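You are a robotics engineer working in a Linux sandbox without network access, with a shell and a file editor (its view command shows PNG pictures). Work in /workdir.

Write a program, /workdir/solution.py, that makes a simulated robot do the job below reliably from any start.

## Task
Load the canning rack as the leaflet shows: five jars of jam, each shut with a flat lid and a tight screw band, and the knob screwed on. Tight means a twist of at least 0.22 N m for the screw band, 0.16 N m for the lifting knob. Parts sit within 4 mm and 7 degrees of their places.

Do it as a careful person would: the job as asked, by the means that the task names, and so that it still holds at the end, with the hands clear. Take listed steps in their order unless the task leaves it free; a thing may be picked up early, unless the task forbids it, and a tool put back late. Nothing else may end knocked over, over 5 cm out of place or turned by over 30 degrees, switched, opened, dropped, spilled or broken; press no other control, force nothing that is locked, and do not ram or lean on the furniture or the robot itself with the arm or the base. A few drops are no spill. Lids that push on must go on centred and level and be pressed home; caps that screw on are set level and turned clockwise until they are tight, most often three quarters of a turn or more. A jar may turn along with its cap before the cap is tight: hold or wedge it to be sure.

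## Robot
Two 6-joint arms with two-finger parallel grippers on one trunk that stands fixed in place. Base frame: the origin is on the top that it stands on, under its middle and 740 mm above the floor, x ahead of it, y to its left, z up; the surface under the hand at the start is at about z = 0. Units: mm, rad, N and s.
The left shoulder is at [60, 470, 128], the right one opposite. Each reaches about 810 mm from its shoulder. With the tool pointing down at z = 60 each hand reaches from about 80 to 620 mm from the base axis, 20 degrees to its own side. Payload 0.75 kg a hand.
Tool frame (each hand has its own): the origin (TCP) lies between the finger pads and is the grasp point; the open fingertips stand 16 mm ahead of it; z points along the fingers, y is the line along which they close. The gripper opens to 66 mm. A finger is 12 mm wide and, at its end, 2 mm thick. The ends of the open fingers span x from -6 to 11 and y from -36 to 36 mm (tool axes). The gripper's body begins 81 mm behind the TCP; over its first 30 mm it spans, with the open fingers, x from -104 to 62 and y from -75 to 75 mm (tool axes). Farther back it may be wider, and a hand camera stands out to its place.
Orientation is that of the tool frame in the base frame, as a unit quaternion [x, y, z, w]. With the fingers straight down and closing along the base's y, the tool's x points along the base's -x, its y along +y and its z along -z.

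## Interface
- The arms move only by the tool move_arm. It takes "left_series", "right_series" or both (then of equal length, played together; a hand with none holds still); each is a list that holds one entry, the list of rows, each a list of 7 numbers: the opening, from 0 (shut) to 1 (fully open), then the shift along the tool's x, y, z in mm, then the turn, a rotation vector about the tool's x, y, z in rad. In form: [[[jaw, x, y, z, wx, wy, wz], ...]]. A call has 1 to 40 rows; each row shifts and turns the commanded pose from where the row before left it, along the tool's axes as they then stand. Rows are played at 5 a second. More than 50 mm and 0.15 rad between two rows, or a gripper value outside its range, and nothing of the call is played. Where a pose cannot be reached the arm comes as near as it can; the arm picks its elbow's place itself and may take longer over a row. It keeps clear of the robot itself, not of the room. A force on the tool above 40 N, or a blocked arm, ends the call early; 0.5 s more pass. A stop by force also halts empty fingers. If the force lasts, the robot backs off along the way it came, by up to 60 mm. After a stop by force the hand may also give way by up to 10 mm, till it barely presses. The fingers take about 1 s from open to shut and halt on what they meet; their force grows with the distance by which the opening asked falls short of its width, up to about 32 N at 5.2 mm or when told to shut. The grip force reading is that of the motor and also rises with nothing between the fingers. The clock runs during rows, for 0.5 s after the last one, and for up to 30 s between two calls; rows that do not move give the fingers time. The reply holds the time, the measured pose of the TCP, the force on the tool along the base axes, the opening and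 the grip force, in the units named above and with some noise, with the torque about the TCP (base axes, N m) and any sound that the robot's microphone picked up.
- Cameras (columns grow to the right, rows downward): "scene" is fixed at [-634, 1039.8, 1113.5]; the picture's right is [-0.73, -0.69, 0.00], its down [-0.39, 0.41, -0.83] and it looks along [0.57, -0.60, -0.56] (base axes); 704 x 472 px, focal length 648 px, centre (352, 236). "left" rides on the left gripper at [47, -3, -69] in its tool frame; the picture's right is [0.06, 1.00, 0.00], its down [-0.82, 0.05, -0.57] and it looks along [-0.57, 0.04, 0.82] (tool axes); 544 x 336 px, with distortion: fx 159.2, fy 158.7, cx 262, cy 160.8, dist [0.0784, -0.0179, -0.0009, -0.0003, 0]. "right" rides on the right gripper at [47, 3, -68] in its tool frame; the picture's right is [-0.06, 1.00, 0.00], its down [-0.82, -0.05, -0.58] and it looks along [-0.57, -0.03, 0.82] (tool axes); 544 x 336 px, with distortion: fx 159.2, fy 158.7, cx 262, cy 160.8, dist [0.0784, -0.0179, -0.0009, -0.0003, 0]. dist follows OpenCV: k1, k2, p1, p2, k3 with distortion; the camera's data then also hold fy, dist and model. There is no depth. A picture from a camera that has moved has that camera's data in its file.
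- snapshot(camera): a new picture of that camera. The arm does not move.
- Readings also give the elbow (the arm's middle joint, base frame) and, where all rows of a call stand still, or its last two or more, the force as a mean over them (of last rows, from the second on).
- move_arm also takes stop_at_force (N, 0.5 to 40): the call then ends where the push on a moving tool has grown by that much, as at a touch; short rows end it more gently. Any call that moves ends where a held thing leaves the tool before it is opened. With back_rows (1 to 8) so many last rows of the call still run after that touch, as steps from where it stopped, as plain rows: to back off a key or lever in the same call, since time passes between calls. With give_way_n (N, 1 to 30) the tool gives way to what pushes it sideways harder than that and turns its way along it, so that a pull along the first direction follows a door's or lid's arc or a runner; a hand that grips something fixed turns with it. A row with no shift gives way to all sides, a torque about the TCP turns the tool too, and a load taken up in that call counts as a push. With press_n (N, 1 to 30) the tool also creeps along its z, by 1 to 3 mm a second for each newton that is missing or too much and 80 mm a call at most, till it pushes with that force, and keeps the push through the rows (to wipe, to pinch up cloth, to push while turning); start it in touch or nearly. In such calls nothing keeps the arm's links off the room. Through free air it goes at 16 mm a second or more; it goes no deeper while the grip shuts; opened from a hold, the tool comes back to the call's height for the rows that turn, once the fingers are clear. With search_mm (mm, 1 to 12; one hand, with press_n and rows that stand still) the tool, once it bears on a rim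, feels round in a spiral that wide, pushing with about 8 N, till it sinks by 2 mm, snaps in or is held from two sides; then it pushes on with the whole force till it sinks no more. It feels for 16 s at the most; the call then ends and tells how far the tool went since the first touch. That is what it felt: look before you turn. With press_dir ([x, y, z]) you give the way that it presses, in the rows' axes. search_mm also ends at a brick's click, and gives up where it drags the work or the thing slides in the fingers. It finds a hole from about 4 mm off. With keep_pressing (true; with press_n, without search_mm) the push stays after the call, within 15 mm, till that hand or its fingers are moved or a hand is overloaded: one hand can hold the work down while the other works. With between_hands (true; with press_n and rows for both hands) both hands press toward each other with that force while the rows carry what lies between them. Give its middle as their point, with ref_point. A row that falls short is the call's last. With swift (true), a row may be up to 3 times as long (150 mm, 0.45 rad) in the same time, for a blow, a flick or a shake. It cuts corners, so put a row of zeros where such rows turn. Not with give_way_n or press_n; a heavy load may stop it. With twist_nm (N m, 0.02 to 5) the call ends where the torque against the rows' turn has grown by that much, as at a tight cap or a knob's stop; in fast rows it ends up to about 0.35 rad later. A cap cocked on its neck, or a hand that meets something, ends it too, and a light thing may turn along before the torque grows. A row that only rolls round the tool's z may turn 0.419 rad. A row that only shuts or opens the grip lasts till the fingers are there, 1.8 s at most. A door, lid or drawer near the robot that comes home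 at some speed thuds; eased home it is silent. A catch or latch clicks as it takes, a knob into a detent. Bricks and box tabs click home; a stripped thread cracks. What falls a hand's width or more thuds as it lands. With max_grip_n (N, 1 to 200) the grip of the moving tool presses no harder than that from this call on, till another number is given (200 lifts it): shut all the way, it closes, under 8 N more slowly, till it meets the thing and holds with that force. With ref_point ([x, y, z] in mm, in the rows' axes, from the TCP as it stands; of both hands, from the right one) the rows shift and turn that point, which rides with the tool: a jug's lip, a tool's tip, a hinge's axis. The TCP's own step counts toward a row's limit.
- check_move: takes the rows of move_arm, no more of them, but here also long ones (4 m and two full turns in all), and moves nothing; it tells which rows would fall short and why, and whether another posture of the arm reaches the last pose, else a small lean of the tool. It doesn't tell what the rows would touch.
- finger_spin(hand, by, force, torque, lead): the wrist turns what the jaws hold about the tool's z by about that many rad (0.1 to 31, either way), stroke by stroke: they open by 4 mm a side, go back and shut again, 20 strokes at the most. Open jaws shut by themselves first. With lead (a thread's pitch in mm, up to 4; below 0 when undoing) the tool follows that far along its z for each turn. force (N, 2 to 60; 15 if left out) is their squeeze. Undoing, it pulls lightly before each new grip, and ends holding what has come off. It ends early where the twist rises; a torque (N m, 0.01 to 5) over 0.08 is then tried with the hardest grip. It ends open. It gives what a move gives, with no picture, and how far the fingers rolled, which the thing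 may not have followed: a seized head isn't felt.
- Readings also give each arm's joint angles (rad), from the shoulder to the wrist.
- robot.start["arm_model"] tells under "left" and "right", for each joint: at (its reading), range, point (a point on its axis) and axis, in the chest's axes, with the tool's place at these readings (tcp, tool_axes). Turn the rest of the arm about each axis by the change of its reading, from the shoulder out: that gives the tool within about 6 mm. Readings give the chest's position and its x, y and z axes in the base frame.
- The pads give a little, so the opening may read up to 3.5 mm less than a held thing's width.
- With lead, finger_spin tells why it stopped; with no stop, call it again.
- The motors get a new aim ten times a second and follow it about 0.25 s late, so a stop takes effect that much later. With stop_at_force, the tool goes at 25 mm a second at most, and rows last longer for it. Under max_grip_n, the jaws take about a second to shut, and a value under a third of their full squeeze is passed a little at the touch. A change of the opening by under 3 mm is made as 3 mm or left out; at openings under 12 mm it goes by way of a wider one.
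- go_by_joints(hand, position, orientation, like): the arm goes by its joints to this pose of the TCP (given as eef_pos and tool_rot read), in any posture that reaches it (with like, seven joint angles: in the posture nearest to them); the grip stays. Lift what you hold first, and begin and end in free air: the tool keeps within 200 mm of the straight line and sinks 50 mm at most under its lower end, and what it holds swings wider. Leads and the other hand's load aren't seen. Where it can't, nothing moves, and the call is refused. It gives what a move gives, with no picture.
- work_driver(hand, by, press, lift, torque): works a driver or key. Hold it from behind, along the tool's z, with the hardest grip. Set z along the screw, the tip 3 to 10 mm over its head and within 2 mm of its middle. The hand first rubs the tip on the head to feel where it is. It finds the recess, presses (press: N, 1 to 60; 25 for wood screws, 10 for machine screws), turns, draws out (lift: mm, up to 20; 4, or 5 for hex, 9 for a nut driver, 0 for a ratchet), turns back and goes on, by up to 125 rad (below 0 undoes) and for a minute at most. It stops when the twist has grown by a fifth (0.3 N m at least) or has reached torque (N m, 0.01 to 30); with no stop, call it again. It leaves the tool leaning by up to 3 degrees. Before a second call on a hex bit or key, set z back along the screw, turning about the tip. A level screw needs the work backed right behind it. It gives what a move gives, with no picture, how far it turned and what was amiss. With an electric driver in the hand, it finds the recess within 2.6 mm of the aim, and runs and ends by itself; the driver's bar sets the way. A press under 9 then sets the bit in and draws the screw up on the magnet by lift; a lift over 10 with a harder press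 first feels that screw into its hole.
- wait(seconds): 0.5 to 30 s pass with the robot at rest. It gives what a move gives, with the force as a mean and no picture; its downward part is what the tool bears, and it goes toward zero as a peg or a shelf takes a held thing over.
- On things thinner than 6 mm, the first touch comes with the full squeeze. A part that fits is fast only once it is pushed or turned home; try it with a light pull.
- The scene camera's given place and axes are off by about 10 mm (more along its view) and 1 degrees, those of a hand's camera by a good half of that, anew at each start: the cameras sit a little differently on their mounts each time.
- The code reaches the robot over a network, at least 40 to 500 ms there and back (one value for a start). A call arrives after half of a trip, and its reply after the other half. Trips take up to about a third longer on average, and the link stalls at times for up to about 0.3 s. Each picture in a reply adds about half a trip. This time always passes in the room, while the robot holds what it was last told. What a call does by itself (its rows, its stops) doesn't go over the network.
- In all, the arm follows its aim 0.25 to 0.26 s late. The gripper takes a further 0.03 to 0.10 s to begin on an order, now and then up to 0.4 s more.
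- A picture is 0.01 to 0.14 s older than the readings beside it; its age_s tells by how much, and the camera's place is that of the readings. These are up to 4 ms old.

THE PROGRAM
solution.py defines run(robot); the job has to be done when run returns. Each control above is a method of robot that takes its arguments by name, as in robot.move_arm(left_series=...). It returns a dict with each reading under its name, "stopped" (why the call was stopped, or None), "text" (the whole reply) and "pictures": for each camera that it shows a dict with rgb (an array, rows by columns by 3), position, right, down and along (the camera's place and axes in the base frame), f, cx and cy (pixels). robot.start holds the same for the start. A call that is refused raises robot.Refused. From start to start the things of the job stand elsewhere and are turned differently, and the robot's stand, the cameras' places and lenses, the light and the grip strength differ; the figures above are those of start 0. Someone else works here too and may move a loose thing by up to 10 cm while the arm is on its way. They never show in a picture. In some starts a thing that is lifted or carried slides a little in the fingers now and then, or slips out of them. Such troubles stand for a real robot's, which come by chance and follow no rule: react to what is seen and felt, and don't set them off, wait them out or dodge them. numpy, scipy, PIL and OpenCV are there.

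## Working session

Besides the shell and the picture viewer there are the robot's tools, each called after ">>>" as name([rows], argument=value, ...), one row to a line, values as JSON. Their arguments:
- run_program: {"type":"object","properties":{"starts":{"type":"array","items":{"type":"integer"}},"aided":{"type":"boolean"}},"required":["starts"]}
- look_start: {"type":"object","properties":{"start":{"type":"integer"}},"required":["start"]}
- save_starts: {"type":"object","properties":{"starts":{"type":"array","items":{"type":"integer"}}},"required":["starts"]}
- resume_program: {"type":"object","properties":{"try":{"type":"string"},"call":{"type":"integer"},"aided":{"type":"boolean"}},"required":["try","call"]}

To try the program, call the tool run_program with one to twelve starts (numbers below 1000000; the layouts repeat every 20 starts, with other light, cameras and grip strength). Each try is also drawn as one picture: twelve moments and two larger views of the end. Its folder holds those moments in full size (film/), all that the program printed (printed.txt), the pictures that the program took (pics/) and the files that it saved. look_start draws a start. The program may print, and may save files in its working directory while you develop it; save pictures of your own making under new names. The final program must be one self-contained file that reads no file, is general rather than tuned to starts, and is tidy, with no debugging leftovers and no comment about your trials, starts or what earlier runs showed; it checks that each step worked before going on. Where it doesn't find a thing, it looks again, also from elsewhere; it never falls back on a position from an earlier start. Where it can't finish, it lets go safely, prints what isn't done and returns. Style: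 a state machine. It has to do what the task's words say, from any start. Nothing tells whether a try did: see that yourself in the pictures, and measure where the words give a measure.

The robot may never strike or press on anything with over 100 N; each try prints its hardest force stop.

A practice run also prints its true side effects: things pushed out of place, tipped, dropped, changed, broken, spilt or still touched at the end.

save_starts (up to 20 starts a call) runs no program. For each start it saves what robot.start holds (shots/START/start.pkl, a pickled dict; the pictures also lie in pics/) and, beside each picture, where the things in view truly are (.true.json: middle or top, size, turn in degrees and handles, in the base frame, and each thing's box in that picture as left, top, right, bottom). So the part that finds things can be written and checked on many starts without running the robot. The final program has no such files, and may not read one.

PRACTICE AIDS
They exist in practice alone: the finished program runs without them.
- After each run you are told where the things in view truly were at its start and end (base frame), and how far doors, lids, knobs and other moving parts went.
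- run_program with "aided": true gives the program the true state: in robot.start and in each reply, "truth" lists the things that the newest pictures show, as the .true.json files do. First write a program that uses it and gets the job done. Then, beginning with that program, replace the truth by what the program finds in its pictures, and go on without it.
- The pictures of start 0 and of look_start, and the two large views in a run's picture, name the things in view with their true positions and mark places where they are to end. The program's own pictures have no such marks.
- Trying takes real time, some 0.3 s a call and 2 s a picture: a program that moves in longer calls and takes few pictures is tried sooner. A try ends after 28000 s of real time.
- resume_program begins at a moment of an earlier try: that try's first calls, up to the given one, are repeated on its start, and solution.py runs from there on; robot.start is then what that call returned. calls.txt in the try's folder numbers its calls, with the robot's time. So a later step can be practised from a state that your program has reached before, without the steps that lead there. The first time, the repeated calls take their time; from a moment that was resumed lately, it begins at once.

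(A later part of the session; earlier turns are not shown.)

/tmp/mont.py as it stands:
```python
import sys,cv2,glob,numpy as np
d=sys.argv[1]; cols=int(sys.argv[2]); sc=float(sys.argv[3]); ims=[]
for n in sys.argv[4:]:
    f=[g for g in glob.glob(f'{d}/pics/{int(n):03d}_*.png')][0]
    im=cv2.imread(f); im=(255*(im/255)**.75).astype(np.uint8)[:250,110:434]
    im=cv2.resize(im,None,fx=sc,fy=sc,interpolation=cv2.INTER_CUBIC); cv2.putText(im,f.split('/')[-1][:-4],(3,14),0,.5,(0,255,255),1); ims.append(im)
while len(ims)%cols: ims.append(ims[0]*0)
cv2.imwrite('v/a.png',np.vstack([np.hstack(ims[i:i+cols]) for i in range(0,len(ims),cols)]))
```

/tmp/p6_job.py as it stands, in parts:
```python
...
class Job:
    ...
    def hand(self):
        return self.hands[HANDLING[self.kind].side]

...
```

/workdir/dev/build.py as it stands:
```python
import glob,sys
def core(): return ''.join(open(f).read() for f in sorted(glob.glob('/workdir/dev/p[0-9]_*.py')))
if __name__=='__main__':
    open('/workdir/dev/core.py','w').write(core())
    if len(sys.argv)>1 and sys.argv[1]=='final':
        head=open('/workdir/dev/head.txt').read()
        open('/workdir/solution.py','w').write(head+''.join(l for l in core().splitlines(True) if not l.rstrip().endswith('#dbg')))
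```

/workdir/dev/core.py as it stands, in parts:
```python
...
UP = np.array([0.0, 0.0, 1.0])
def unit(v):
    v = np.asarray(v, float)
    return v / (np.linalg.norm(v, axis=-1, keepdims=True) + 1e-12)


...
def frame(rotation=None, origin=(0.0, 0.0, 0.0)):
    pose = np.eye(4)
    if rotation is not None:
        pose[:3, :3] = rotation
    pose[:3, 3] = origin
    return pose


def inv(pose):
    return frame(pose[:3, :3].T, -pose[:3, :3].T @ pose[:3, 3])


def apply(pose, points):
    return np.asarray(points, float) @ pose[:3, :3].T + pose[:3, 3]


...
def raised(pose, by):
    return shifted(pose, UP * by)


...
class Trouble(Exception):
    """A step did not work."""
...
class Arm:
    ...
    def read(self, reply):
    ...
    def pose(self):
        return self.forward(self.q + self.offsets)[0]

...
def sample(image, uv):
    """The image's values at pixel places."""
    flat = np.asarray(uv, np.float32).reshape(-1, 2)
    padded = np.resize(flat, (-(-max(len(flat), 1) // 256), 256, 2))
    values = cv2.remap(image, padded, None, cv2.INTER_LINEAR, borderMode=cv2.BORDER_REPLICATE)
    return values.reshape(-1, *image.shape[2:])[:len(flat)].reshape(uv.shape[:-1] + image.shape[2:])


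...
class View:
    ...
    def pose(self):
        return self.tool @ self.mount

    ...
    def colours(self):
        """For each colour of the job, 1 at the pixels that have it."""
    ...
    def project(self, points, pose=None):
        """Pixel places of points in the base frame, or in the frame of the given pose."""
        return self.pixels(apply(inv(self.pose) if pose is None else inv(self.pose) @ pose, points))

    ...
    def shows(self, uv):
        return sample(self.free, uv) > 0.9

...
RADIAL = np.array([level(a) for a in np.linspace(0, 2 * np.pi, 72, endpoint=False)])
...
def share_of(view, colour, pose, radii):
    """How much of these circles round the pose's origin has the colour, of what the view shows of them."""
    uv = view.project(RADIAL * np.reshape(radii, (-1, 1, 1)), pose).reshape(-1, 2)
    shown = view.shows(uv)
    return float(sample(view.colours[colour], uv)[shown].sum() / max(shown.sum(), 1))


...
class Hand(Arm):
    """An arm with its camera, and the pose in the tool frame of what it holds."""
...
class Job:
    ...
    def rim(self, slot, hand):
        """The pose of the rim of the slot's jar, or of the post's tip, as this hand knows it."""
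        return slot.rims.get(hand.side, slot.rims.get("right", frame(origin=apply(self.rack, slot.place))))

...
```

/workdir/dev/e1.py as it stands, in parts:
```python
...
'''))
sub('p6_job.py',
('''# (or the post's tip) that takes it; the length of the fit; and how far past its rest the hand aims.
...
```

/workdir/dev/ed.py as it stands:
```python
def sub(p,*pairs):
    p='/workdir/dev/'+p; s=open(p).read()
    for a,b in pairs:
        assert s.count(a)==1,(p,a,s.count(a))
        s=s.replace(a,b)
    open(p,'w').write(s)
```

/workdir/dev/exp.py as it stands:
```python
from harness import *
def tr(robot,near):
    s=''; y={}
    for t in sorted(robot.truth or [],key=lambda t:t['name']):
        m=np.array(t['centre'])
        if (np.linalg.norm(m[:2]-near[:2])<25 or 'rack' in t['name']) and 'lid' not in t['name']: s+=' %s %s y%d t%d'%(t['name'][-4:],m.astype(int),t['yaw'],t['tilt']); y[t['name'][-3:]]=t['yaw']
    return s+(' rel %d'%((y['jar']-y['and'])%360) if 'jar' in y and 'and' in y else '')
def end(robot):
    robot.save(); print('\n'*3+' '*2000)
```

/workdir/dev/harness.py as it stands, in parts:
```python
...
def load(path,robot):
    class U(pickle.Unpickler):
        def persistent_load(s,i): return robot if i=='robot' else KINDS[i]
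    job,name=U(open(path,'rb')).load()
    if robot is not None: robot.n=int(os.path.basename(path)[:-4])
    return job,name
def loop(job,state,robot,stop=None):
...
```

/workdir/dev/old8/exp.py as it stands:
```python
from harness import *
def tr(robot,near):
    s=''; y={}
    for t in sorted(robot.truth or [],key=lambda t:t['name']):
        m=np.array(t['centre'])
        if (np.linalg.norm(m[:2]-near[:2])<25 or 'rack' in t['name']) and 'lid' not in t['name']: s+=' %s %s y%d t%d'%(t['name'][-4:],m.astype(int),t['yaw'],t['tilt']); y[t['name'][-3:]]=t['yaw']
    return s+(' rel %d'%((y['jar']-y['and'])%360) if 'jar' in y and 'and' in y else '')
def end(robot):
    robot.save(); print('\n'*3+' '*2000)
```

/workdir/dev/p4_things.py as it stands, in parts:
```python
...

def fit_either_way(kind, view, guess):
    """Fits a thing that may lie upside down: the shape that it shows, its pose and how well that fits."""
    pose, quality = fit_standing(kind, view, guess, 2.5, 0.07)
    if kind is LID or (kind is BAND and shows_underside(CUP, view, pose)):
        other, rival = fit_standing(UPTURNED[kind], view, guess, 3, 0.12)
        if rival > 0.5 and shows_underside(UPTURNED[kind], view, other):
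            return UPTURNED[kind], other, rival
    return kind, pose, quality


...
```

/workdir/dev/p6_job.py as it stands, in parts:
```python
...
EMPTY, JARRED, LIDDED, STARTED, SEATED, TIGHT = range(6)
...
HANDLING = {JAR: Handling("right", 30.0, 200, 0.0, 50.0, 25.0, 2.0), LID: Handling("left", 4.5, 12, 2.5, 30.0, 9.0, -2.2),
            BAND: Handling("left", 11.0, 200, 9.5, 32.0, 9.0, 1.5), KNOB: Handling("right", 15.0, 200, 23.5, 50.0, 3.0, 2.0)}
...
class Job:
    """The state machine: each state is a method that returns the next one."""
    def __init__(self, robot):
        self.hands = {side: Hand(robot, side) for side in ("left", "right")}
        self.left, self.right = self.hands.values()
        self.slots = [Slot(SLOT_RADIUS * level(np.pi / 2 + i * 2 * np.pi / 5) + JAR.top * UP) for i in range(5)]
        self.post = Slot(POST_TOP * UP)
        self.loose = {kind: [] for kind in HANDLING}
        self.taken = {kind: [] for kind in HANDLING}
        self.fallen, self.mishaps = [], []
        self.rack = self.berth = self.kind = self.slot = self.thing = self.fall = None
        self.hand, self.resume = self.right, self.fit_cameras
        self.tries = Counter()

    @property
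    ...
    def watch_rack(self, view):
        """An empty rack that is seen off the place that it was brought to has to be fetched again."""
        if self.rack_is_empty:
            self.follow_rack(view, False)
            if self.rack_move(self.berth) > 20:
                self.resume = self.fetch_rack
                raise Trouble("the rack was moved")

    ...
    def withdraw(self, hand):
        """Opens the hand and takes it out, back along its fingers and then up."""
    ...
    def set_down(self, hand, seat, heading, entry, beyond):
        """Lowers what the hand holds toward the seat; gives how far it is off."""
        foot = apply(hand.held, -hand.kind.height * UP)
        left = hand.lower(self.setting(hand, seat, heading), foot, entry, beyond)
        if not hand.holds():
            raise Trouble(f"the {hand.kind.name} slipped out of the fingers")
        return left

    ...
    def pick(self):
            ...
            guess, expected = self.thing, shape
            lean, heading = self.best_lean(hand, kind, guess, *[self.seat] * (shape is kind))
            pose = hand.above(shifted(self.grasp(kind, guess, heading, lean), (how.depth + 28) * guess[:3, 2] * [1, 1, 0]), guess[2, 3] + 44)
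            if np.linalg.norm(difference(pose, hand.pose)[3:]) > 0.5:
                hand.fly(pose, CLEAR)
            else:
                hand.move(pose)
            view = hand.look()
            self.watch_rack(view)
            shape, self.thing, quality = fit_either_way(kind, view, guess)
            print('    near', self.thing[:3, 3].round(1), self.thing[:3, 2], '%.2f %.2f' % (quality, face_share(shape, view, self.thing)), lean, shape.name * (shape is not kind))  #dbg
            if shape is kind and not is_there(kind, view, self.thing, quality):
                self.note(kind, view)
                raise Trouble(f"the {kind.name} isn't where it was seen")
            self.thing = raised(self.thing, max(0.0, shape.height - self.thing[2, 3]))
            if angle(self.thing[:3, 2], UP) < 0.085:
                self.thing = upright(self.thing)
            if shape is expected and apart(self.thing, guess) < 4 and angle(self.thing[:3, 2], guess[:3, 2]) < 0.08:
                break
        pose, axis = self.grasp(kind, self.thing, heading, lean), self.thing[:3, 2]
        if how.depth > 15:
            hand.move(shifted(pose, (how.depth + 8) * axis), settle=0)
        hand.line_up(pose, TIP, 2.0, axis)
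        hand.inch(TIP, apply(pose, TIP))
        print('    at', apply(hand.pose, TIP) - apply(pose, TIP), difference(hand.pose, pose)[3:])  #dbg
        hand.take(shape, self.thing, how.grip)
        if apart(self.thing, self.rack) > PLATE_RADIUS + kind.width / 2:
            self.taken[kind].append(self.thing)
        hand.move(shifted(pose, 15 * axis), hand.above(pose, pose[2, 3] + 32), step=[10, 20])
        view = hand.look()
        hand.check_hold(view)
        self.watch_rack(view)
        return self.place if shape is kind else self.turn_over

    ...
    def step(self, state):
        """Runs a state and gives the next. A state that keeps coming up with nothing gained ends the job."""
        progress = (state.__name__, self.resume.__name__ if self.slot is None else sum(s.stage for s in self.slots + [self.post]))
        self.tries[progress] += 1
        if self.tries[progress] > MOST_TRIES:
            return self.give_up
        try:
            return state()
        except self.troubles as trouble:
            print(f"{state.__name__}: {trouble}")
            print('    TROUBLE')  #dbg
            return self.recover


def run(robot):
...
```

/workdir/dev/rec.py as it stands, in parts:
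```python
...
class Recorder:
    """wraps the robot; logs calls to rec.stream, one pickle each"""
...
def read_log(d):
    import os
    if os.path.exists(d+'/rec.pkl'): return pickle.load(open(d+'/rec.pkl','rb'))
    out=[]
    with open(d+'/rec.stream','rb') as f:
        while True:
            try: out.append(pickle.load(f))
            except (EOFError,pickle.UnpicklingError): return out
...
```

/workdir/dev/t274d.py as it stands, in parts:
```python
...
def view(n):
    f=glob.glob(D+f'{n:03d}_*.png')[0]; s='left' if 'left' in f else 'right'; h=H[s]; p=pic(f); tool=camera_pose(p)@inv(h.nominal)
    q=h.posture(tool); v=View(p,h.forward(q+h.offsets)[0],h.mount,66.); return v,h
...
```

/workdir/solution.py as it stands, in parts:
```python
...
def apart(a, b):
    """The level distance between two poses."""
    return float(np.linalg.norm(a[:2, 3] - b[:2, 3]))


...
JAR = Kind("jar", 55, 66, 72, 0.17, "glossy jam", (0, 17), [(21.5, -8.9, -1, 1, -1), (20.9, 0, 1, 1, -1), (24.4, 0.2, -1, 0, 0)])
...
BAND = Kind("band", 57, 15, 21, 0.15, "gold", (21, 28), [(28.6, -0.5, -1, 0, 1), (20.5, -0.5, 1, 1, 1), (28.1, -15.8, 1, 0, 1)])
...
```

View /workdir/runs/061_start309/film.png

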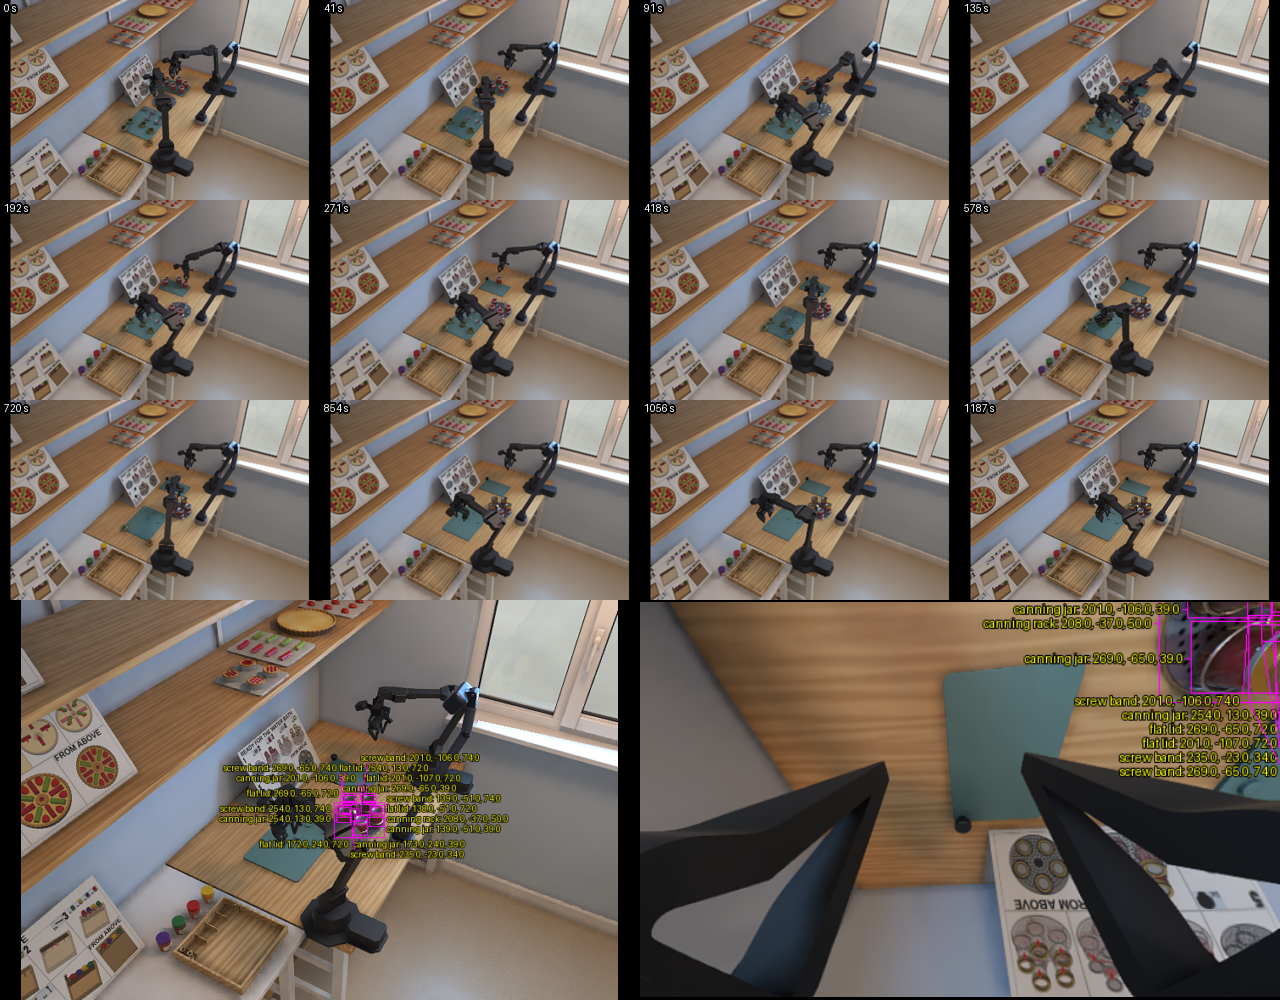

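```bash
cd /workdir && python3 /tmp/mont.py runs/061_start309 4 1.0 438 441 445 452 454 462 465 480 488 499 502 504; sed -n 425,475p runs/061_start309/calls.txt | tr '\n' ';'
```

```text
425 645.6 s move_arm;426 647.5 s move_arm;427 649.1 s move_arm;428 649.9 s move_arm;429 654.2 s move_arm;430 658.4 s move_arm;431 659.6 s move_arm;432 659.7 s snapshot;433 662.6 s move_arm;434 663.9 s move_arm;435 665.0 s move_arm;436 666.3 s move_arm;437 668.3 s move_arm;438 669.6 s move_arm;439 671.0 s move_arm;440 671.1 s snapshot;441 672.7 s move_arm;442 674.1 s move_arm;443 675.3 s move_arm;444 676.7 s move_arm;445 678.7 s move_arm;446 680.5 s move_arm;447 686.4 s move_arm;448 691.1 s move_arm;449 692.3 s move_arm;450 692.5 s snapshot;451 694.5 s move_arm;452 698.8 s move_arm;453 698.9 s snapshot;454 701.6 s move_arm;455 701.7 s snapshot;456 703.4 s move_arm;457 704.9 s move_arm;458 706.1 s move_arm;459 707.3 s move_arm;460 708.5 s move_arm;461 709.9 s move_arm;462 711.5 s move_arm;463 711.6 s snapshot;464 719.7 s move_arm;465 719.8 s snapshot;466 722.1 s move_arm;467 723.6 s move_arm;468 725.2 s move_arm;469 726.6 s move_arm;470 728.6 s move_arm;471 729.8 s move_arm;472 729.9 s snapshot;473 731.8 s move_arm;474 733.6 s move_arm;475 734.1 s snapshot;
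```

View /workdir/v/a.png

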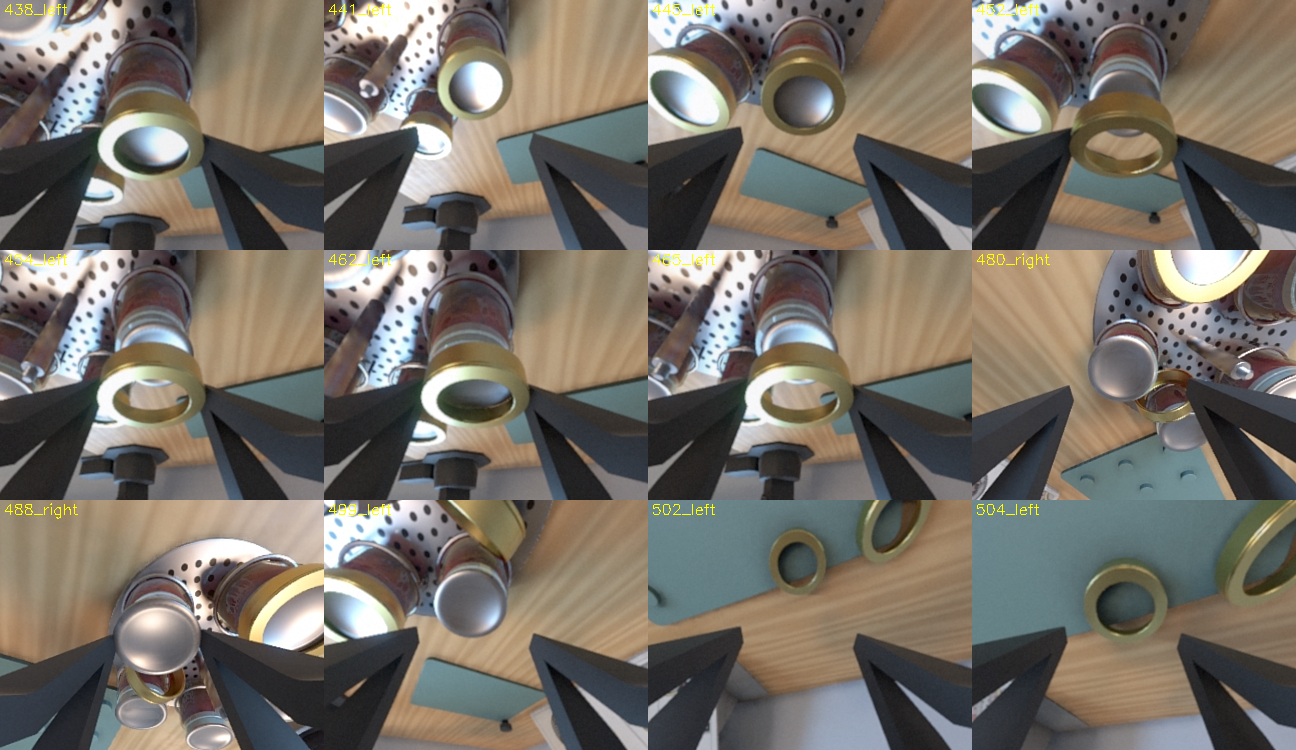

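```bash
cd /workdir && python3 - <<'E'
import sys; sys.path.insert(0,'dev')
from ed import sub
sub('p6_job.py',
('''            self.taken[kind].append(self.thing)
''','''            self.taken[kind].append(self.thing)
        elif self.taken[kind]:
            self.thing = self.taken[kind][-1]  # if it has to go back, then to its place outside the rack
'''))
E
python3 dev/build.py; cat > dev/again.py <<'E'
"""dev only: the first band is taken off its jar again and then counts as not going on, to practise putting it back"""
import sys,os; sys.path.insert(0,'/workdir/dev')
from exp import *
def run(robot):
    robot=Recorder(robot); job,name=load('/workdir/runs/057_start290/ck/%s.pkl'%open('/workdir/dev/again.txt').read().strip(),robot)
    for h in job.hands.values(): h.read(robot.start) if hasattr(h,'read') else None
    job.berth=job.rack; real=Job.hook_on
    def fail(self,heading):
        Job.hook_on=real; self.resume=self.centre_lid; raise Trouble('forced')
    Job.hook_on=fail; job.thing=job.seat; n=sum(s.stage for s in job.slots)
    loop(job,job.pick,robot,stop=lambda j,s:sum(x.stage for x in j.slots)>n); print(' '*2600+'.')
E
cat dev/res.py; grep -n "^\[.*band" runs/057_start290/printed.txt | head -8; sed -n 1,60p dev/rec.py
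```

```text
import sys,os; sys.path.insert(0,'/workdir/dev')
from exp import *
CKS={217:'037_start217/ck/380.pkl',204:'034_start204/ck/249.pkl'}
def run(robot):
    robot=Recorder(robot); job,name=load('/workdir/runs/'+CKS[int(os.getcwd().split('start')[-1])],robot)
    for s in job.slots+[job.post]:
        for k,v in vars(Slot(s.place)).items(): s.__dict__.setdefault(k,v)
    job.loose[LID]=[]; was=sum(s.stage for s in job.slots); n=robot.n
    loop(job,getattr(job,name),robot,stop=lambda j,s:sum(x.stage for x in j.slots)>was or robot.n>n+130); print(' '*2600+'.')
260:[354] find band 4 t=530
262:[356] pick band 4 t=534
267:[364] place band 4 t=543
280:[378] inspect band 4 t=568
282:[379] plan band 4 t=568
283:[379] find band 0 t=568
285:[381] pick band 0 t=574
291:[390] place band 0 t=585
import pickle, zlib, numpy as np
class Recorder:
    """wraps the robot; logs calls to rec.stream, one pickle each"""
    def __init__(s,robot,keep_truth=True):
        s._r=robot; s.start=robot.start; s.Refused=robot.Refused; s.tag=None; s.truth=robot.start.get('truth'); s.n=0
        s.f=open('rec.stream','wb'); pickle.dump(('start',{},robot.start),s.f)
    def __getattr__(s,name):
        f=getattr(s._r,name)
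        def g(**k):
            r=f(**k); s.n+=1; pickle.dump((name,dict(k,tag=s.tag,n=s.n),r),s.f); s.f.flush()
            for l in r.get('text','').splitlines():
                if not l.startswith(('left','right','chest','time','taken','stops so far','hardest press')): print('    NOTE',s.n,l[:150])
            if r.get('truth') is not None: s.truth=r['truth']
            return r
        return g
    def save(s): s.f.flush()
def read_log(d):
    import os
    if os.path.exists(d+'/rec.pkl'): return pickle.load(open(d+'/rec.pkl','rb'))
    out=[]
    with open(d+'/rec.stream','rb') as f:
        while True:
            try: out.append(pickle.load(f))
            except (EOFError,pickle.UnpicklingError): return out
def shots(path):
    """[(tag, side, picture, last move reply, truth)]"""
    log=pickle.load(open(path,'rb')); last=log[0][2]; out=[]
    for n,k,r in log[1:]:
        if n=='snapshot': out.append((k['tag'],k['camera'],r['pictures'][k['camera']],last,r.get('truth')))
        elif 'time' in r: last=r
    return log[0][2],out
```

```bash
cd /workdir && sed -i '/h.read(robot.start)/d' dev/again.py && echo 378 > dev/again.txt && cp dev/again.py solution.py
```

```text
(no output)
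```

>>> resume_program(try="057_start290", call=378)

```text
start 290: the program ran to its end; ended at 632 s after 51 calls; force stops 10, the hardest at 61 N; side effects: gift crate was pushed out of place; picture: runs/062_start290/film.png
truly, at the start (base frame, mm): canning rack middle [394.0, -55.0, 50.0], turned -90.0 degrees; canning jar middle [274.0, -243.0, 41.0], turned 90.0 degrees; flat lid middle [286.0, 109.0, 19.0], turned 88.0 degrees; canning jar middle [360.0, -243.0, 41.0], turned 90.0 degrees; flat lid middle [370.0, 106.0, 19.0], turned 88.0 degrees; canning jar middle [446.0, -242.0, 41.0], turned 90.0 degrees; flat lid middle [454.0, 103.0, 19.0], turned 88.0 degrees; canning jar middle [242.0, -346.0, 41.0], turned 140.0 degrees; flat lid middle [289.0, 191.0, 19.0], turned 88.0 degrees; canning jar middle [397.0, -329.0, 41.0], turned -122.0 degrees; flat lid middle [373.0, 188.0, 19.0], turned 88.0 degrees; screw band middle [292.0, 273.0, 16.0], turned 88.0 degrees; screw band middle [413.0, 267.0, 16.0], turned 29.0 degrees; screw band middle [510.0, 212.0, 13.0], turned -56.0 degrees; screw band middle [280.0, 365.0, 16.0], turned -82.0 degrees; screw band middle [442.0, 392.0, 15.0], turned 14.0 degrees
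truly, at the end (base frame, mm): canning rack middle [248.0, 259.0, 50.0], turned -47.0 degrees; canning jar middle [220.0, 322.0, 39.0], turned -172.0 degrees; flat lid middle [302.0, 250.0, 96.0], turned 66.0 degrees; canning jar middle [180.0, 251.0, 39.0], turned -107.0 degrees; flat lid middle [357.0, 363.0, 19.0], turned -145.0 degrees; canning jar middle [300.0, 308.0, 39.0], turned -146.0 degrees; flat lid middle [181.0, 251.0, 72.0], turned 122.0 degrees; canning jar middle [301.0, 251.0, 63.0], turned 95.0 degrees; flat lid middle [235.0, 191.0, 72.0], turned 123.0 degrees; canning jar middle [234.0, 191.0, 39.0], turned -10.0 degrees; flat lid middle [220.0, 322.0, 72.0], turned 140.0 degrees; screw band middle [301.0, 251.0, 98.0], turned 83.0 degrees; screw band middle [477.0, 474.0, 16.0], turned 0.0 degrees; screw band middle [534.0, 287.0, 8.0], turned -139.0 degrees; screw band middle [410.0, 624.0, 16.0], turned -111.0 degrees; screw band middle [564.0, 570.0, 14.0], turned -13.0 degrees
                                                                                                                                                                                                                                                                                                                                                                                                                                                                                                                                                                                                                                                                                                                                                                                                                                                                                                                                                                                                                                                                                                                                                                                                                                                                                                                                                                                                                                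                                                                                                                                                                                                                                                                                                                                                                                                                                                                                                                                                                                                                                                                                                                                                                                                                                                                                                                                                                                                                                                                                                                                                                  .
```

```bash
cd /workdir && cut -c1-190 runs/062_start290/printed.txt | head -40; sed -n 372,386p runs/057_start290/calls.txt | tr '\n' ';'; echo; grep -n "t=5[67]" runs/057_start290/printed.txt; cat runs/062_start290/calls.txt | sed -n 374,392p | tr '\n' ';'
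```

```text
[378] pick band 4 t=568
    near [ 201.5 -103.5   80.5] [ 0.   -0.01  1.  ] 0.96 0.99 0.32 
      inch [-0.44  0.46 -1.24]
      inch [1.25 0.81 0.69]
      inch [-1.58 -0.55  0.58]
      inch [ 1.3   1.05 -3.78]
    at [-0.87 -0.11  2.02] [-0.    0.01  0.  ]
    held [0.6 0.1 7.5] [-0.32 -0.01 -0.95] 0.82 was [0.5 0.  8.8] [-0.32 -0.01 -0.95] 55.6
[389] place band 4 t=580
    carry [120. 120. 120. 121.] 0.0 [ 201. -101.]
    held [ 0.7 -0.1  7.4] [-0.32 -0.01 -0.95] 0.83 was [0.6 0.1 7.5] [-0.32 -0.01 -0.95] 55.6
    rack 26 [-0.91  0.58 -0.23 -0.   -0.    0.  ]
place: forced
    TROUBLE
[391] recover band 4 t=584
    held [ 0.7 -0.   7.4] [-0.32 -0.01 -0.95] 0.83 was [ 0.7 -0.1  7.4] [-0.32 -0.01 -0.95] 55.6
    carry [121. 112. 113.  90.  58.  57.  57.  57.  57.  57.  65.] 0.0 [352. 137.]
    NOTE 394 stopped in row 24 (left hand): the force on the tool passed its limit at 40 N (the readings are from after the stop); the commanded pose is now the me
recover: the left arm stopped on its way: stopped in row 24 (left hand): the force on the tool passed its limit at 40 N (the readings are from after the stop); the commanded pose is now the 
    TROUBLE
[394] recover band 4 t=590
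    held [1.3 0.1 6.9] [-0.02  0.02 -1.  ] 0.85 was [ 0.7 -0.1  7.4] [-0.32 -0.01 -0.95] 55.3
    carry [111.  83.  64.  62.  59.  65.] 0.0 [314. 214.]
    NOTE 397 stopped in row 11 (left hand): the force on the tool passed its limit at 40 N (the readings are from after the stop); the commanded pose is now the me
recover: the left arm stopped on its way: stopped in row 11 (left hand): the force on the tool passed its limit at 40 N (the readings are from after the stop); the commanded pose is now the 
    TROUBLE
[397] recover band 4 t=594
    held [1.3 0.2 6.3] [ 0.07  0.02 -1.  ] 0.89 was [1.3 0.1 6.9] [-0.02  0.02 -1.  ] 55.3
    carry [109.  84.  61.  58.] 0.0 [302. 241.]
    NOTE 400 stopped in row 8 (left hand): the force on the tool passed its limit at 42 N (the readings are from after the stop); the commanded pose is now the mea
recover: the left arm stopped on its way: stopped in row 8 (left hand): the force on the tool passed its limit at 42 N (the readings are from after the stop); the commanded pose is now the m
    TROUBLE
[400] recover band 4 t=597
    held [0.7 0.3 6. ] [ 0.14  0.03 -0.99] 0.73 was [1.3 0.2 6.3] [ 0.07  0.02 -1.  ] 55.3
    carry [107.  81.  60.  57.] 0.0 [302. 241.]
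    NOTE 403 stopped in row 7 (left hand): the force on the tool passed its limit at 45 N (the readings are from after the stop); the commanded pose is now the mea
recover: the left arm stopped on its way: stopped in row 7 (left hand): the force on the tool passed its limit at 45 N (the readings are from after the stop); the commanded pose is now the m
    TROUBLE
[403] recover band 4 t=600
    held [0.5 0.4 5.6] [ 0.18  0.03 -0.98] 0.81 was [1.3 0.2 6.3] [ 0.07  0.02 -1.  ] 55.3
372 559.8 s move_arm;373 561.1 s move_arm;374 563.1 s move_arm;375 564.2 s move_arm;376 564.3 s snapshot;377 566.1 s move_arm;378 567.9 s move_arm;379 568.2 s snapshot;380 573.5 s move_arm;381 573.5 s snapshot;382 576.1 s move_arm;383 576.2 s snapshot;384 577.9 s move_arm;385 579.2 s move_arm;386 580.4 s move_arm;
280:[378] inspect band 4 t=568
282:[379] plan band 4 t=568
283:[379] find band 0 t=568
285:[381] pick band 0 t=574
374 563.1 s move_arm;375 564.2 s move_arm;376 564.3 s snapshot;377 566.1 s move_arm;378 567.9 s move_arm;379 569.5 s move_arm;380 569.6 s snapshot;381 571.2 s move_arm;382 572.6 s move_arm;383 573.8 s move_arm;384 575.0 s move_arm;385 576.1 s move_arm;386 577.3 s move_arm;387 578.8 s move_arm;388 580.4 s move_arm;389 580.5 s snapshot;390 583.6 s move_arm;391 583.6 s snapshot;392 584.8 s move_arm;
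```

View /workdir/runs/062_start290/film.png

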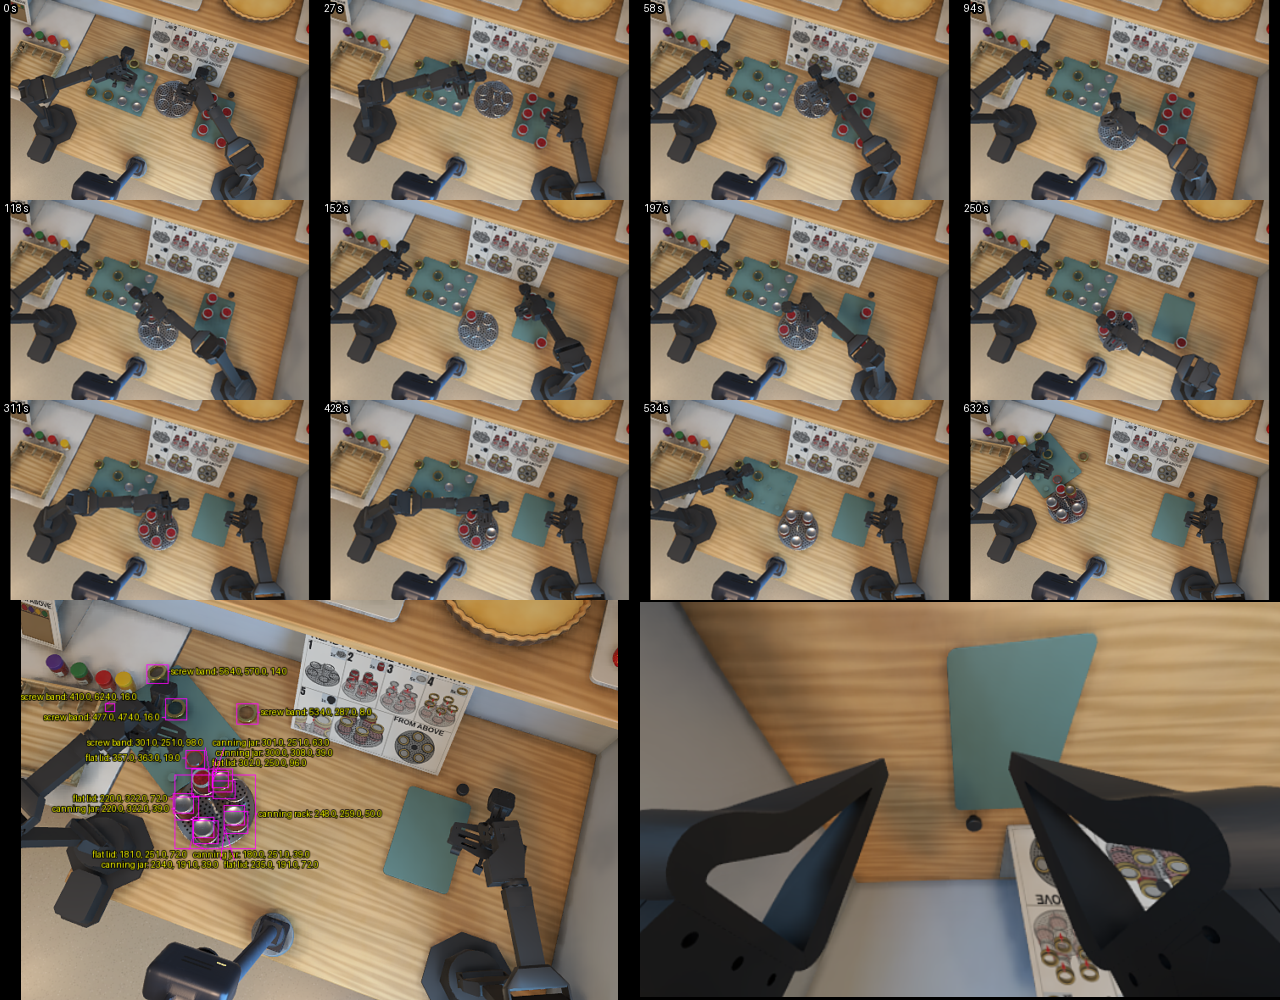

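```bash
cd /workdir; cat > /tmp/rep.py <<'E'
import sys,glob,io,contextlib,re; sys.path.insert(0,'/workdir/dev')
from exp import *
from rec import read_log
class Stop(Exception): pass
class Replay:
    class Refused(Exception): pass
    def __init__(s,log): s.log=log; s.start=log[0][2]; s.n=0; s.by={k['n']:r for _,k,r in log[1:]}
    def __getattr__(s,name):
        def g(**k): s.n+=1; return s.by[s.n]
        return g
real=Hand.check_hold; ims=[]
def run(d,cks):
    log=read_log(d)
    for ck in cks:
        rb=Replay(log); job,name=load('%s/ck/%03d.pkl'%(d,ck),rb); job.berth=job.rack; res=[]
        def ch(self,view):
            real(self,view); lid=raised(job.rim(job.slot,self),2.5)
            uv=view.project(RADIAL*np.reshape([5,10,15,20],(-1,1,1)),lid).reshape(-1,2)
            res.append('shown %.2f '%view.shows(uv).mean()+' '.join('%s %.2f'%(c,share_of(view,c,lid,[5,10,15,20])) for c in ('steel','jam','glossy jam'))+' up %.0f'%((self.pose@self.held)[2,3]-lid[2,3])); raise Stop
        Hand.check_hold=ch
        with contextlib.redirect_stdout(io.StringIO()):
            try: getattr(job,name)()
            except Stop: pass
        print(d[-12:],ck,name,res)
run('runs/062_start290',[378])
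for d in sorted(glob.glob('runs/057_*'))[:6]:
    run(d,[int(m) for m in re.findall(r'\[(\d+)\] place band',open(d+'/printed.txt').read())])
E
python3 /tmp/rep.py 2>&1 | cut -c1-130; grep -h -A4 "\] inspect band" runs/0[345]*/printed.txt | grep -c badly; for f in runs/0[345]*/printed.txt; do grep "^\[" $f | awk -v f=$f '{if($2=="recover")c++; else {if(c>1)print f,c; c=0}}'; done
```

```text
062_start290 378 pick ['shown 0.00 steel 0.00 jam 0.00 glossy jam 0.00 up 34']
057_start284 530 place ['shown 0.07 steel 1.00 jam 0.00 glossy jam 0.00 up 39']
057_start284 559 place ['shown 0.07 steel 1.00 jam 0.00 glossy jam 0.00 up 39']
057_start284 587 place ['shown 0.00 steel 0.00 jam 0.00 glossy jam 0.00 up 39']
057_start284 612 place ['shown 0.00 steel 0.00 jam 0.00 glossy jam 0.00 up 39']
057_start284 637 place ['shown 0.00 steel 0.00 jam 0.00 glossy jam 0.00 up 37']
057_start285 334 place ['shown 0.11 steel 1.00 jam 0.00 glossy jam 0.00 up 39']
057_start285 362 place ['shown 0.08 steel 1.00 jam 0.00 glossy jam 0.00 up 39']
057_start285 387 place ['shown 0.06 steel 0.90 jam 0.00 glossy jam 0.00 up 41']
057_start285 416 place ['shown 0.08 steel 0.95 jam 0.00 glossy jam 0.00 up 39']
057_start285 458 place ['shown 0.04 steel 0.99 jam 0.00 glossy jam 0.00 up 38']
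057_start285 486 place ['shown 0.19 steel 1.00 jam 0.00 glossy jam 0.00 up 40']
057_start286 424 place ['shown 0.01 steel 1.00 jam 0.00 glossy jam 0.00 up 40']
057_start286 450 place ['shown 0.00 steel 0.00 jam 0.00 glossy jam 0.00 up 39']
057_start286 475 place ['shown 0.00 steel 0.00 jam 0.00 glossy jam 0.00 up 39']
057_start286 502 place ['shown 0.00 steel 0.00 jam 0.00 glossy jam 0.00 up 38']
057_start286 529 place ['shown 0.00 steel 0.00 jam 0.00 glossy jam 0.00 up 39']
057_start287 351 place ['shown 0.07 steel 0.99 jam 0.00 glossy jam 0.00 up 39']
057_start287 377 place ['shown 0.00 steel 0.00 jam 0.00 glossy jam 0.00 up 38']
057_start287 403 place ['shown 0.00 steel 0.00 jam 0.00 glossy jam 0.00 up 36']
057_start287 430 place ['shown 0.00 steel 0.00 jam 0.00 glossy jam 0.00 up 40']
057_start287 464 place ['shown 0.00 steel 0.00 jam 0.00 glossy jam 0.00 up 39']
057_start289 336 place ['shown 0.06 steel 0.96 jam 0.00 glossy jam 0.00 up 41']
057_start289 362 place ['shown 0.00 steel 0.94 jam 0.00 glossy jam 0.00 up 40']
057_start289 390 place ['shown 0.00 steel 0.00 jam 0.00 glossy jam 0.00 up 37']
057_start289 417 place ['shown 0.09 steel 0.80 jam 0.00 glossy jam 0.00 up 40']
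057_start289 443 place ['shown 0.00 steel 0.00 jam 0.00 glossy jam 0.00 up 38']
16
runs/041_start141/printed.txt 2
runs/041_start141/printed.txt 2
runs/041_start141/printed.txt 2
runs/041_start143/printed.txt 2
runs/041_start145/printed.txt 2
```

```bash
cd /workdir && ls runs/062_start290/pics | grep png | head -8 | tr '\n' ' '; grep -A6 "\] inspect band" runs/0[345][0-9]*/printed.txt | grep -B1 badly | grep -v "^--" | grep "03[6-9]\|0[45][0-9]_" | cut -c6-140 | head -24; cat >> /tmp/rep.py <<'E'
E
python3 - <<'E'
import re
s=open('/tmp/rep.py').read()
s=s.replace("            real(self,view); lid=raised(job.rim(job.slot,self),2.5)\n","            v=copy(view); real(self,view); view=v; lid=(self.pose@self.held)@frame(origin=-3*UP); ims.append(view.rgb[:250,130:400].copy())\n").replace("[5,10,15,20]","[5,10,15]")
s+="\nims=[np.uint8(np.clip(i,0,255))[...,::-1] for i in ims[:15]]; cv2.imwrite('v/a.png',np.vstack([np.hstack(ims[i:i+5]) for i in (0,5,10)]))"
open('/tmp/rep2.py','w').write(s)
E
python3 /tmp/rep2.py 2>&1 | cut -c1-70 | awk '{print $1,$2,$5,$7}' | tr '\n' ';'
```

```text
426_left.png 435_left.png 437_left.png 439_left.png 442_left.png 446_left.png 449_left.png 452_left.png 037_start222/printed.txt-    placed [142.2 -50.8  82.9] [ 3.23  1.93 -0.96  0.15  0.  ] 0.35 0.00 jam 0.000
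037_start222/printed.txt-    badly [143.6 -52.5  78.3] [ 4.71  0.25 -5.59  0.13 -0.12] 0.47 0.00
037_start222/printed.txt-    placed [143.1 -52.1  81.2] [ 4.13  0.66 -2.67  0.17 -0.04] 0.33 0.00 jam 0.000
037_start222/printed.txt-    badly [143.3 -53.7  76.5] [ 4.35 -0.94 -7.38  0.12 -0.12] 0.49 0.00
037_start222/printed.txt-    placed [142.1 -54.4  79.1] [ 3.21 -1.61 -4.74 -0.14  0.07] 0.58 0.00 jam 0.000
037_start222/printed.txt-    badly [142.1 -55.5  75.3] [ 3.2  -2.69 -8.54 -0.24  0.2 ] 0.60 0.00
057_start285/printed.txt-    placed [252.3  19.5  79.7] [-4.26  1.83 -2.33  0.08  0.1 ] 0.44 0.00 jam 0.000
057_start285/printed.txt-    badly [247.9  27.2  86.3] [-8.72  9.56  4.26 -0.    0.06] 0.47 0.00
057_start285/printed.txt-    placed [252.1  23.7  85.6] [-4.47  6.07  3.61  0.06  0.09] 0.49 0.00 jam 0.000
057_start285/printed.txt-    badly [252.5  25.1  83.7] [-4.07  7.43  1.66 -0.07  0.08] 0.59 0.00
057_start285/printed.txt-    placed [248.4  21.5  89.8] [-8.16  3.89  7.73  0.11  0.1 ] 0.53 0.00 jam 0.000
057_start285/printed.txt-    badly [248.7  22.8  86.2] [-7.87  5.18  4.15  0.    0.05] 0.53 0.00
062_start290 378 1.00 0.84;057_start284 530 1.00 0.02;057_start284 559 1.00 0.17;057_start284 587 1.00 0.41;057_start284 612 1.00 0.62;057_start284 637 1.00 0.66;057_start285 334 1.00 0.00;057_start285 362 1.00 0.03;057_start285 387 1.00 0.11;057_start285 416 1.00 0.09;057_start285 458 1.00 0.27;057_start285 486 1.00 0.04;057_start286 424 1.00 0.08;057_start286 450 1.00 0.11;057_start286 475 1.00 0.59;057_start286 502 1.00 0.76;057_start286 529 1.00 0.79;057_start287 351 1.00 0.02;057_start287 377 1.00 0.09;057_start287 403 1.00 0.51;057_start287 430 1.00 0.25;057_start287 464 1.00 0.66;057_start289 336 1.00 0.05;057_start289 362 1.00 0.13;057_start289 390 1.00 0.38;057_start289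 417 1.00 0.03;057_start289 443 1.00 0.65;
```

View /workdir/v/a.png

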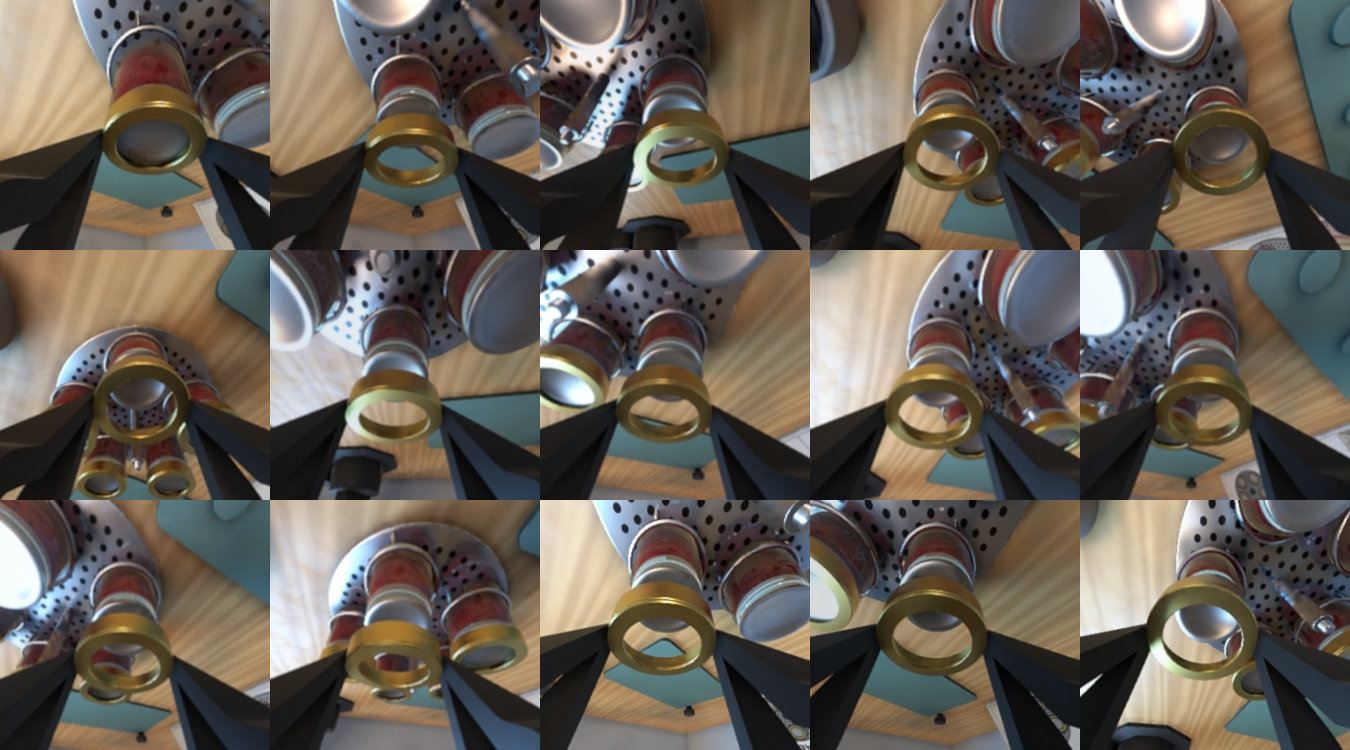

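```bash
cd /workdir && python3 - <<'E'
import sys; sys.path.insert(0,'dev')
from ed import sub
sub('p4_things.py',
('''def fit_either_way(kind, view, guess):
''','''def hangs_on(view, band):
    """Tells whether jam shows close under a band that was lifted off a jar, so that the jar has come along."""
    near = RADIAL[RADIAL @ unit(apply(inv(band), view.eye) * [1, 1, 0]) > 0.85]
    uv = view.project(np.vstack([25 * near - depth * UP for depth in (28, 30, 32)]), band)
    print('    hangs %.2f' % sample(view.colours["glossy jam"], uv).mean())  #dbg
    return sample(view.colours["glossy jam"], uv).mean() > 0.5


def fit_either_way(kind, view, guess):
'''))
s=open('/tmp/rep.py').read()
a=s.index("            real(self,view); lid"); b=s.index("        Hand.check_hold=ch")
s=s[:a]+"            real(self,view); o=io.StringIO()\n            with contextlib.redirect_stdout(o): hangs_on(view,self.pose@self.held)\n            res.append(o.getvalue().split()[-1]); raise Stop\n"+s[b:]
s=s.replace("[:6]","").replace("print(d[-12:],ck,name,res)","print(*res,end=' ')")
open('/tmp/rep3.py','w').write(s)
E
python3 dev/build.py; python3 /tmp/rep3.py
```

```text
1.00 0.00 0.00 0.00 0.04 0.00 0.00 0.00 0.00 0.00 0.00 0.00 0.00 0.00 0.00 0.00 0.00 0.00 0.00 0.00 0.00 0.00 0.00 0.00 0.00 0.00 0.00 0.00 0.00 0.00 0.00 0.00 0.00 0.00 0.00 0.00 0.00 0.00 0.00 0.00 0.00 0.00 0.00 0.00 0.00 0.00 0.00 0.00 0.00 0.00 0.00 0.00 0.00 0.00 0.00 0.00 0.00 
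```

```bash
cd /workdir && python3 - <<'E'
import sys; sys.path.insert(0,'dev')
from ed import sub
sub('p6_job.py',
('''        elif self.taken[kind]:
            self.thing = self.taken[kind][-1]  # if it has to go back, then to its place outside the rack
''',''),
('''        self.watch_rack(view)
        return self.place if shape is kind else self.turn_over
''','''        self.watch_rack(view)
        if kind is BAND and apart(self.thing, self.seat) < 20 and hangs_on(view, hand.pose @ hand.held):
            self.set_down(hand, self.thing, heading, HANDLING[JAR].entry, how.beyond)
            self.withdraw(hand)
            self.slot.stage = STARTED
            return self.plan
        if self.taken[kind]:
            self.thing = self.taken[kind][-1]  # if it has to go back, then to a place outside the rack
        return self.place if shape is kind else self.turn_over
'''),
("        self.tries = Counter()\n","        self.tries, self.stuck = Counter(), 0\n"),
('''            print('    TROUBLE')  #dbg
            return self.recover
''','''            print('    TROUBLE')  #dbg
            self.stuck = self.stuck + 1 if state == self.recover else 0
            return self.recover if self.stuck < 3 else self.give_up
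'''))
E
python3 dev/build.py; sed -i 's/job.berth=job.rack;/job.berth=job.rack; job.stuck=0;/; s/stop=lambda j,s:sum(x.stage for x in j.slots)>n)/stop=lambda j,s:sum(x.stage for x in j.slots)>n+1)/' dev/again.py; cp dev/again.py solution.py; cat dev/again.py
```

```text
"""dev only: the first band is taken off its jar again and then counts as not going on, to practise putting it back"""
import sys,os; sys.path.insert(0,'/workdir/dev')
from exp import *
def run(robot):
    robot=Recorder(robot); job,name=load('/workdir/runs/057_start290/ck/%s.pkl'%open('/workdir/dev/again.txt').read().strip(),robot)
    job.berth=job.rack; job.stuck=0; real=Job.hook_on
    def fail(self,heading):
        Job.hook_on=real; self.resume=self.centre_lid; raise Trouble('forced')
    Job.hook_on=fail; job.thing=job.seat; n=sum(s.stage for s in job.slots)
    loop(job,job.pick,robot,stop=lambda j,s:sum(x.stage for x in j.slots)>n+1); print(' '*2600+'.')
```

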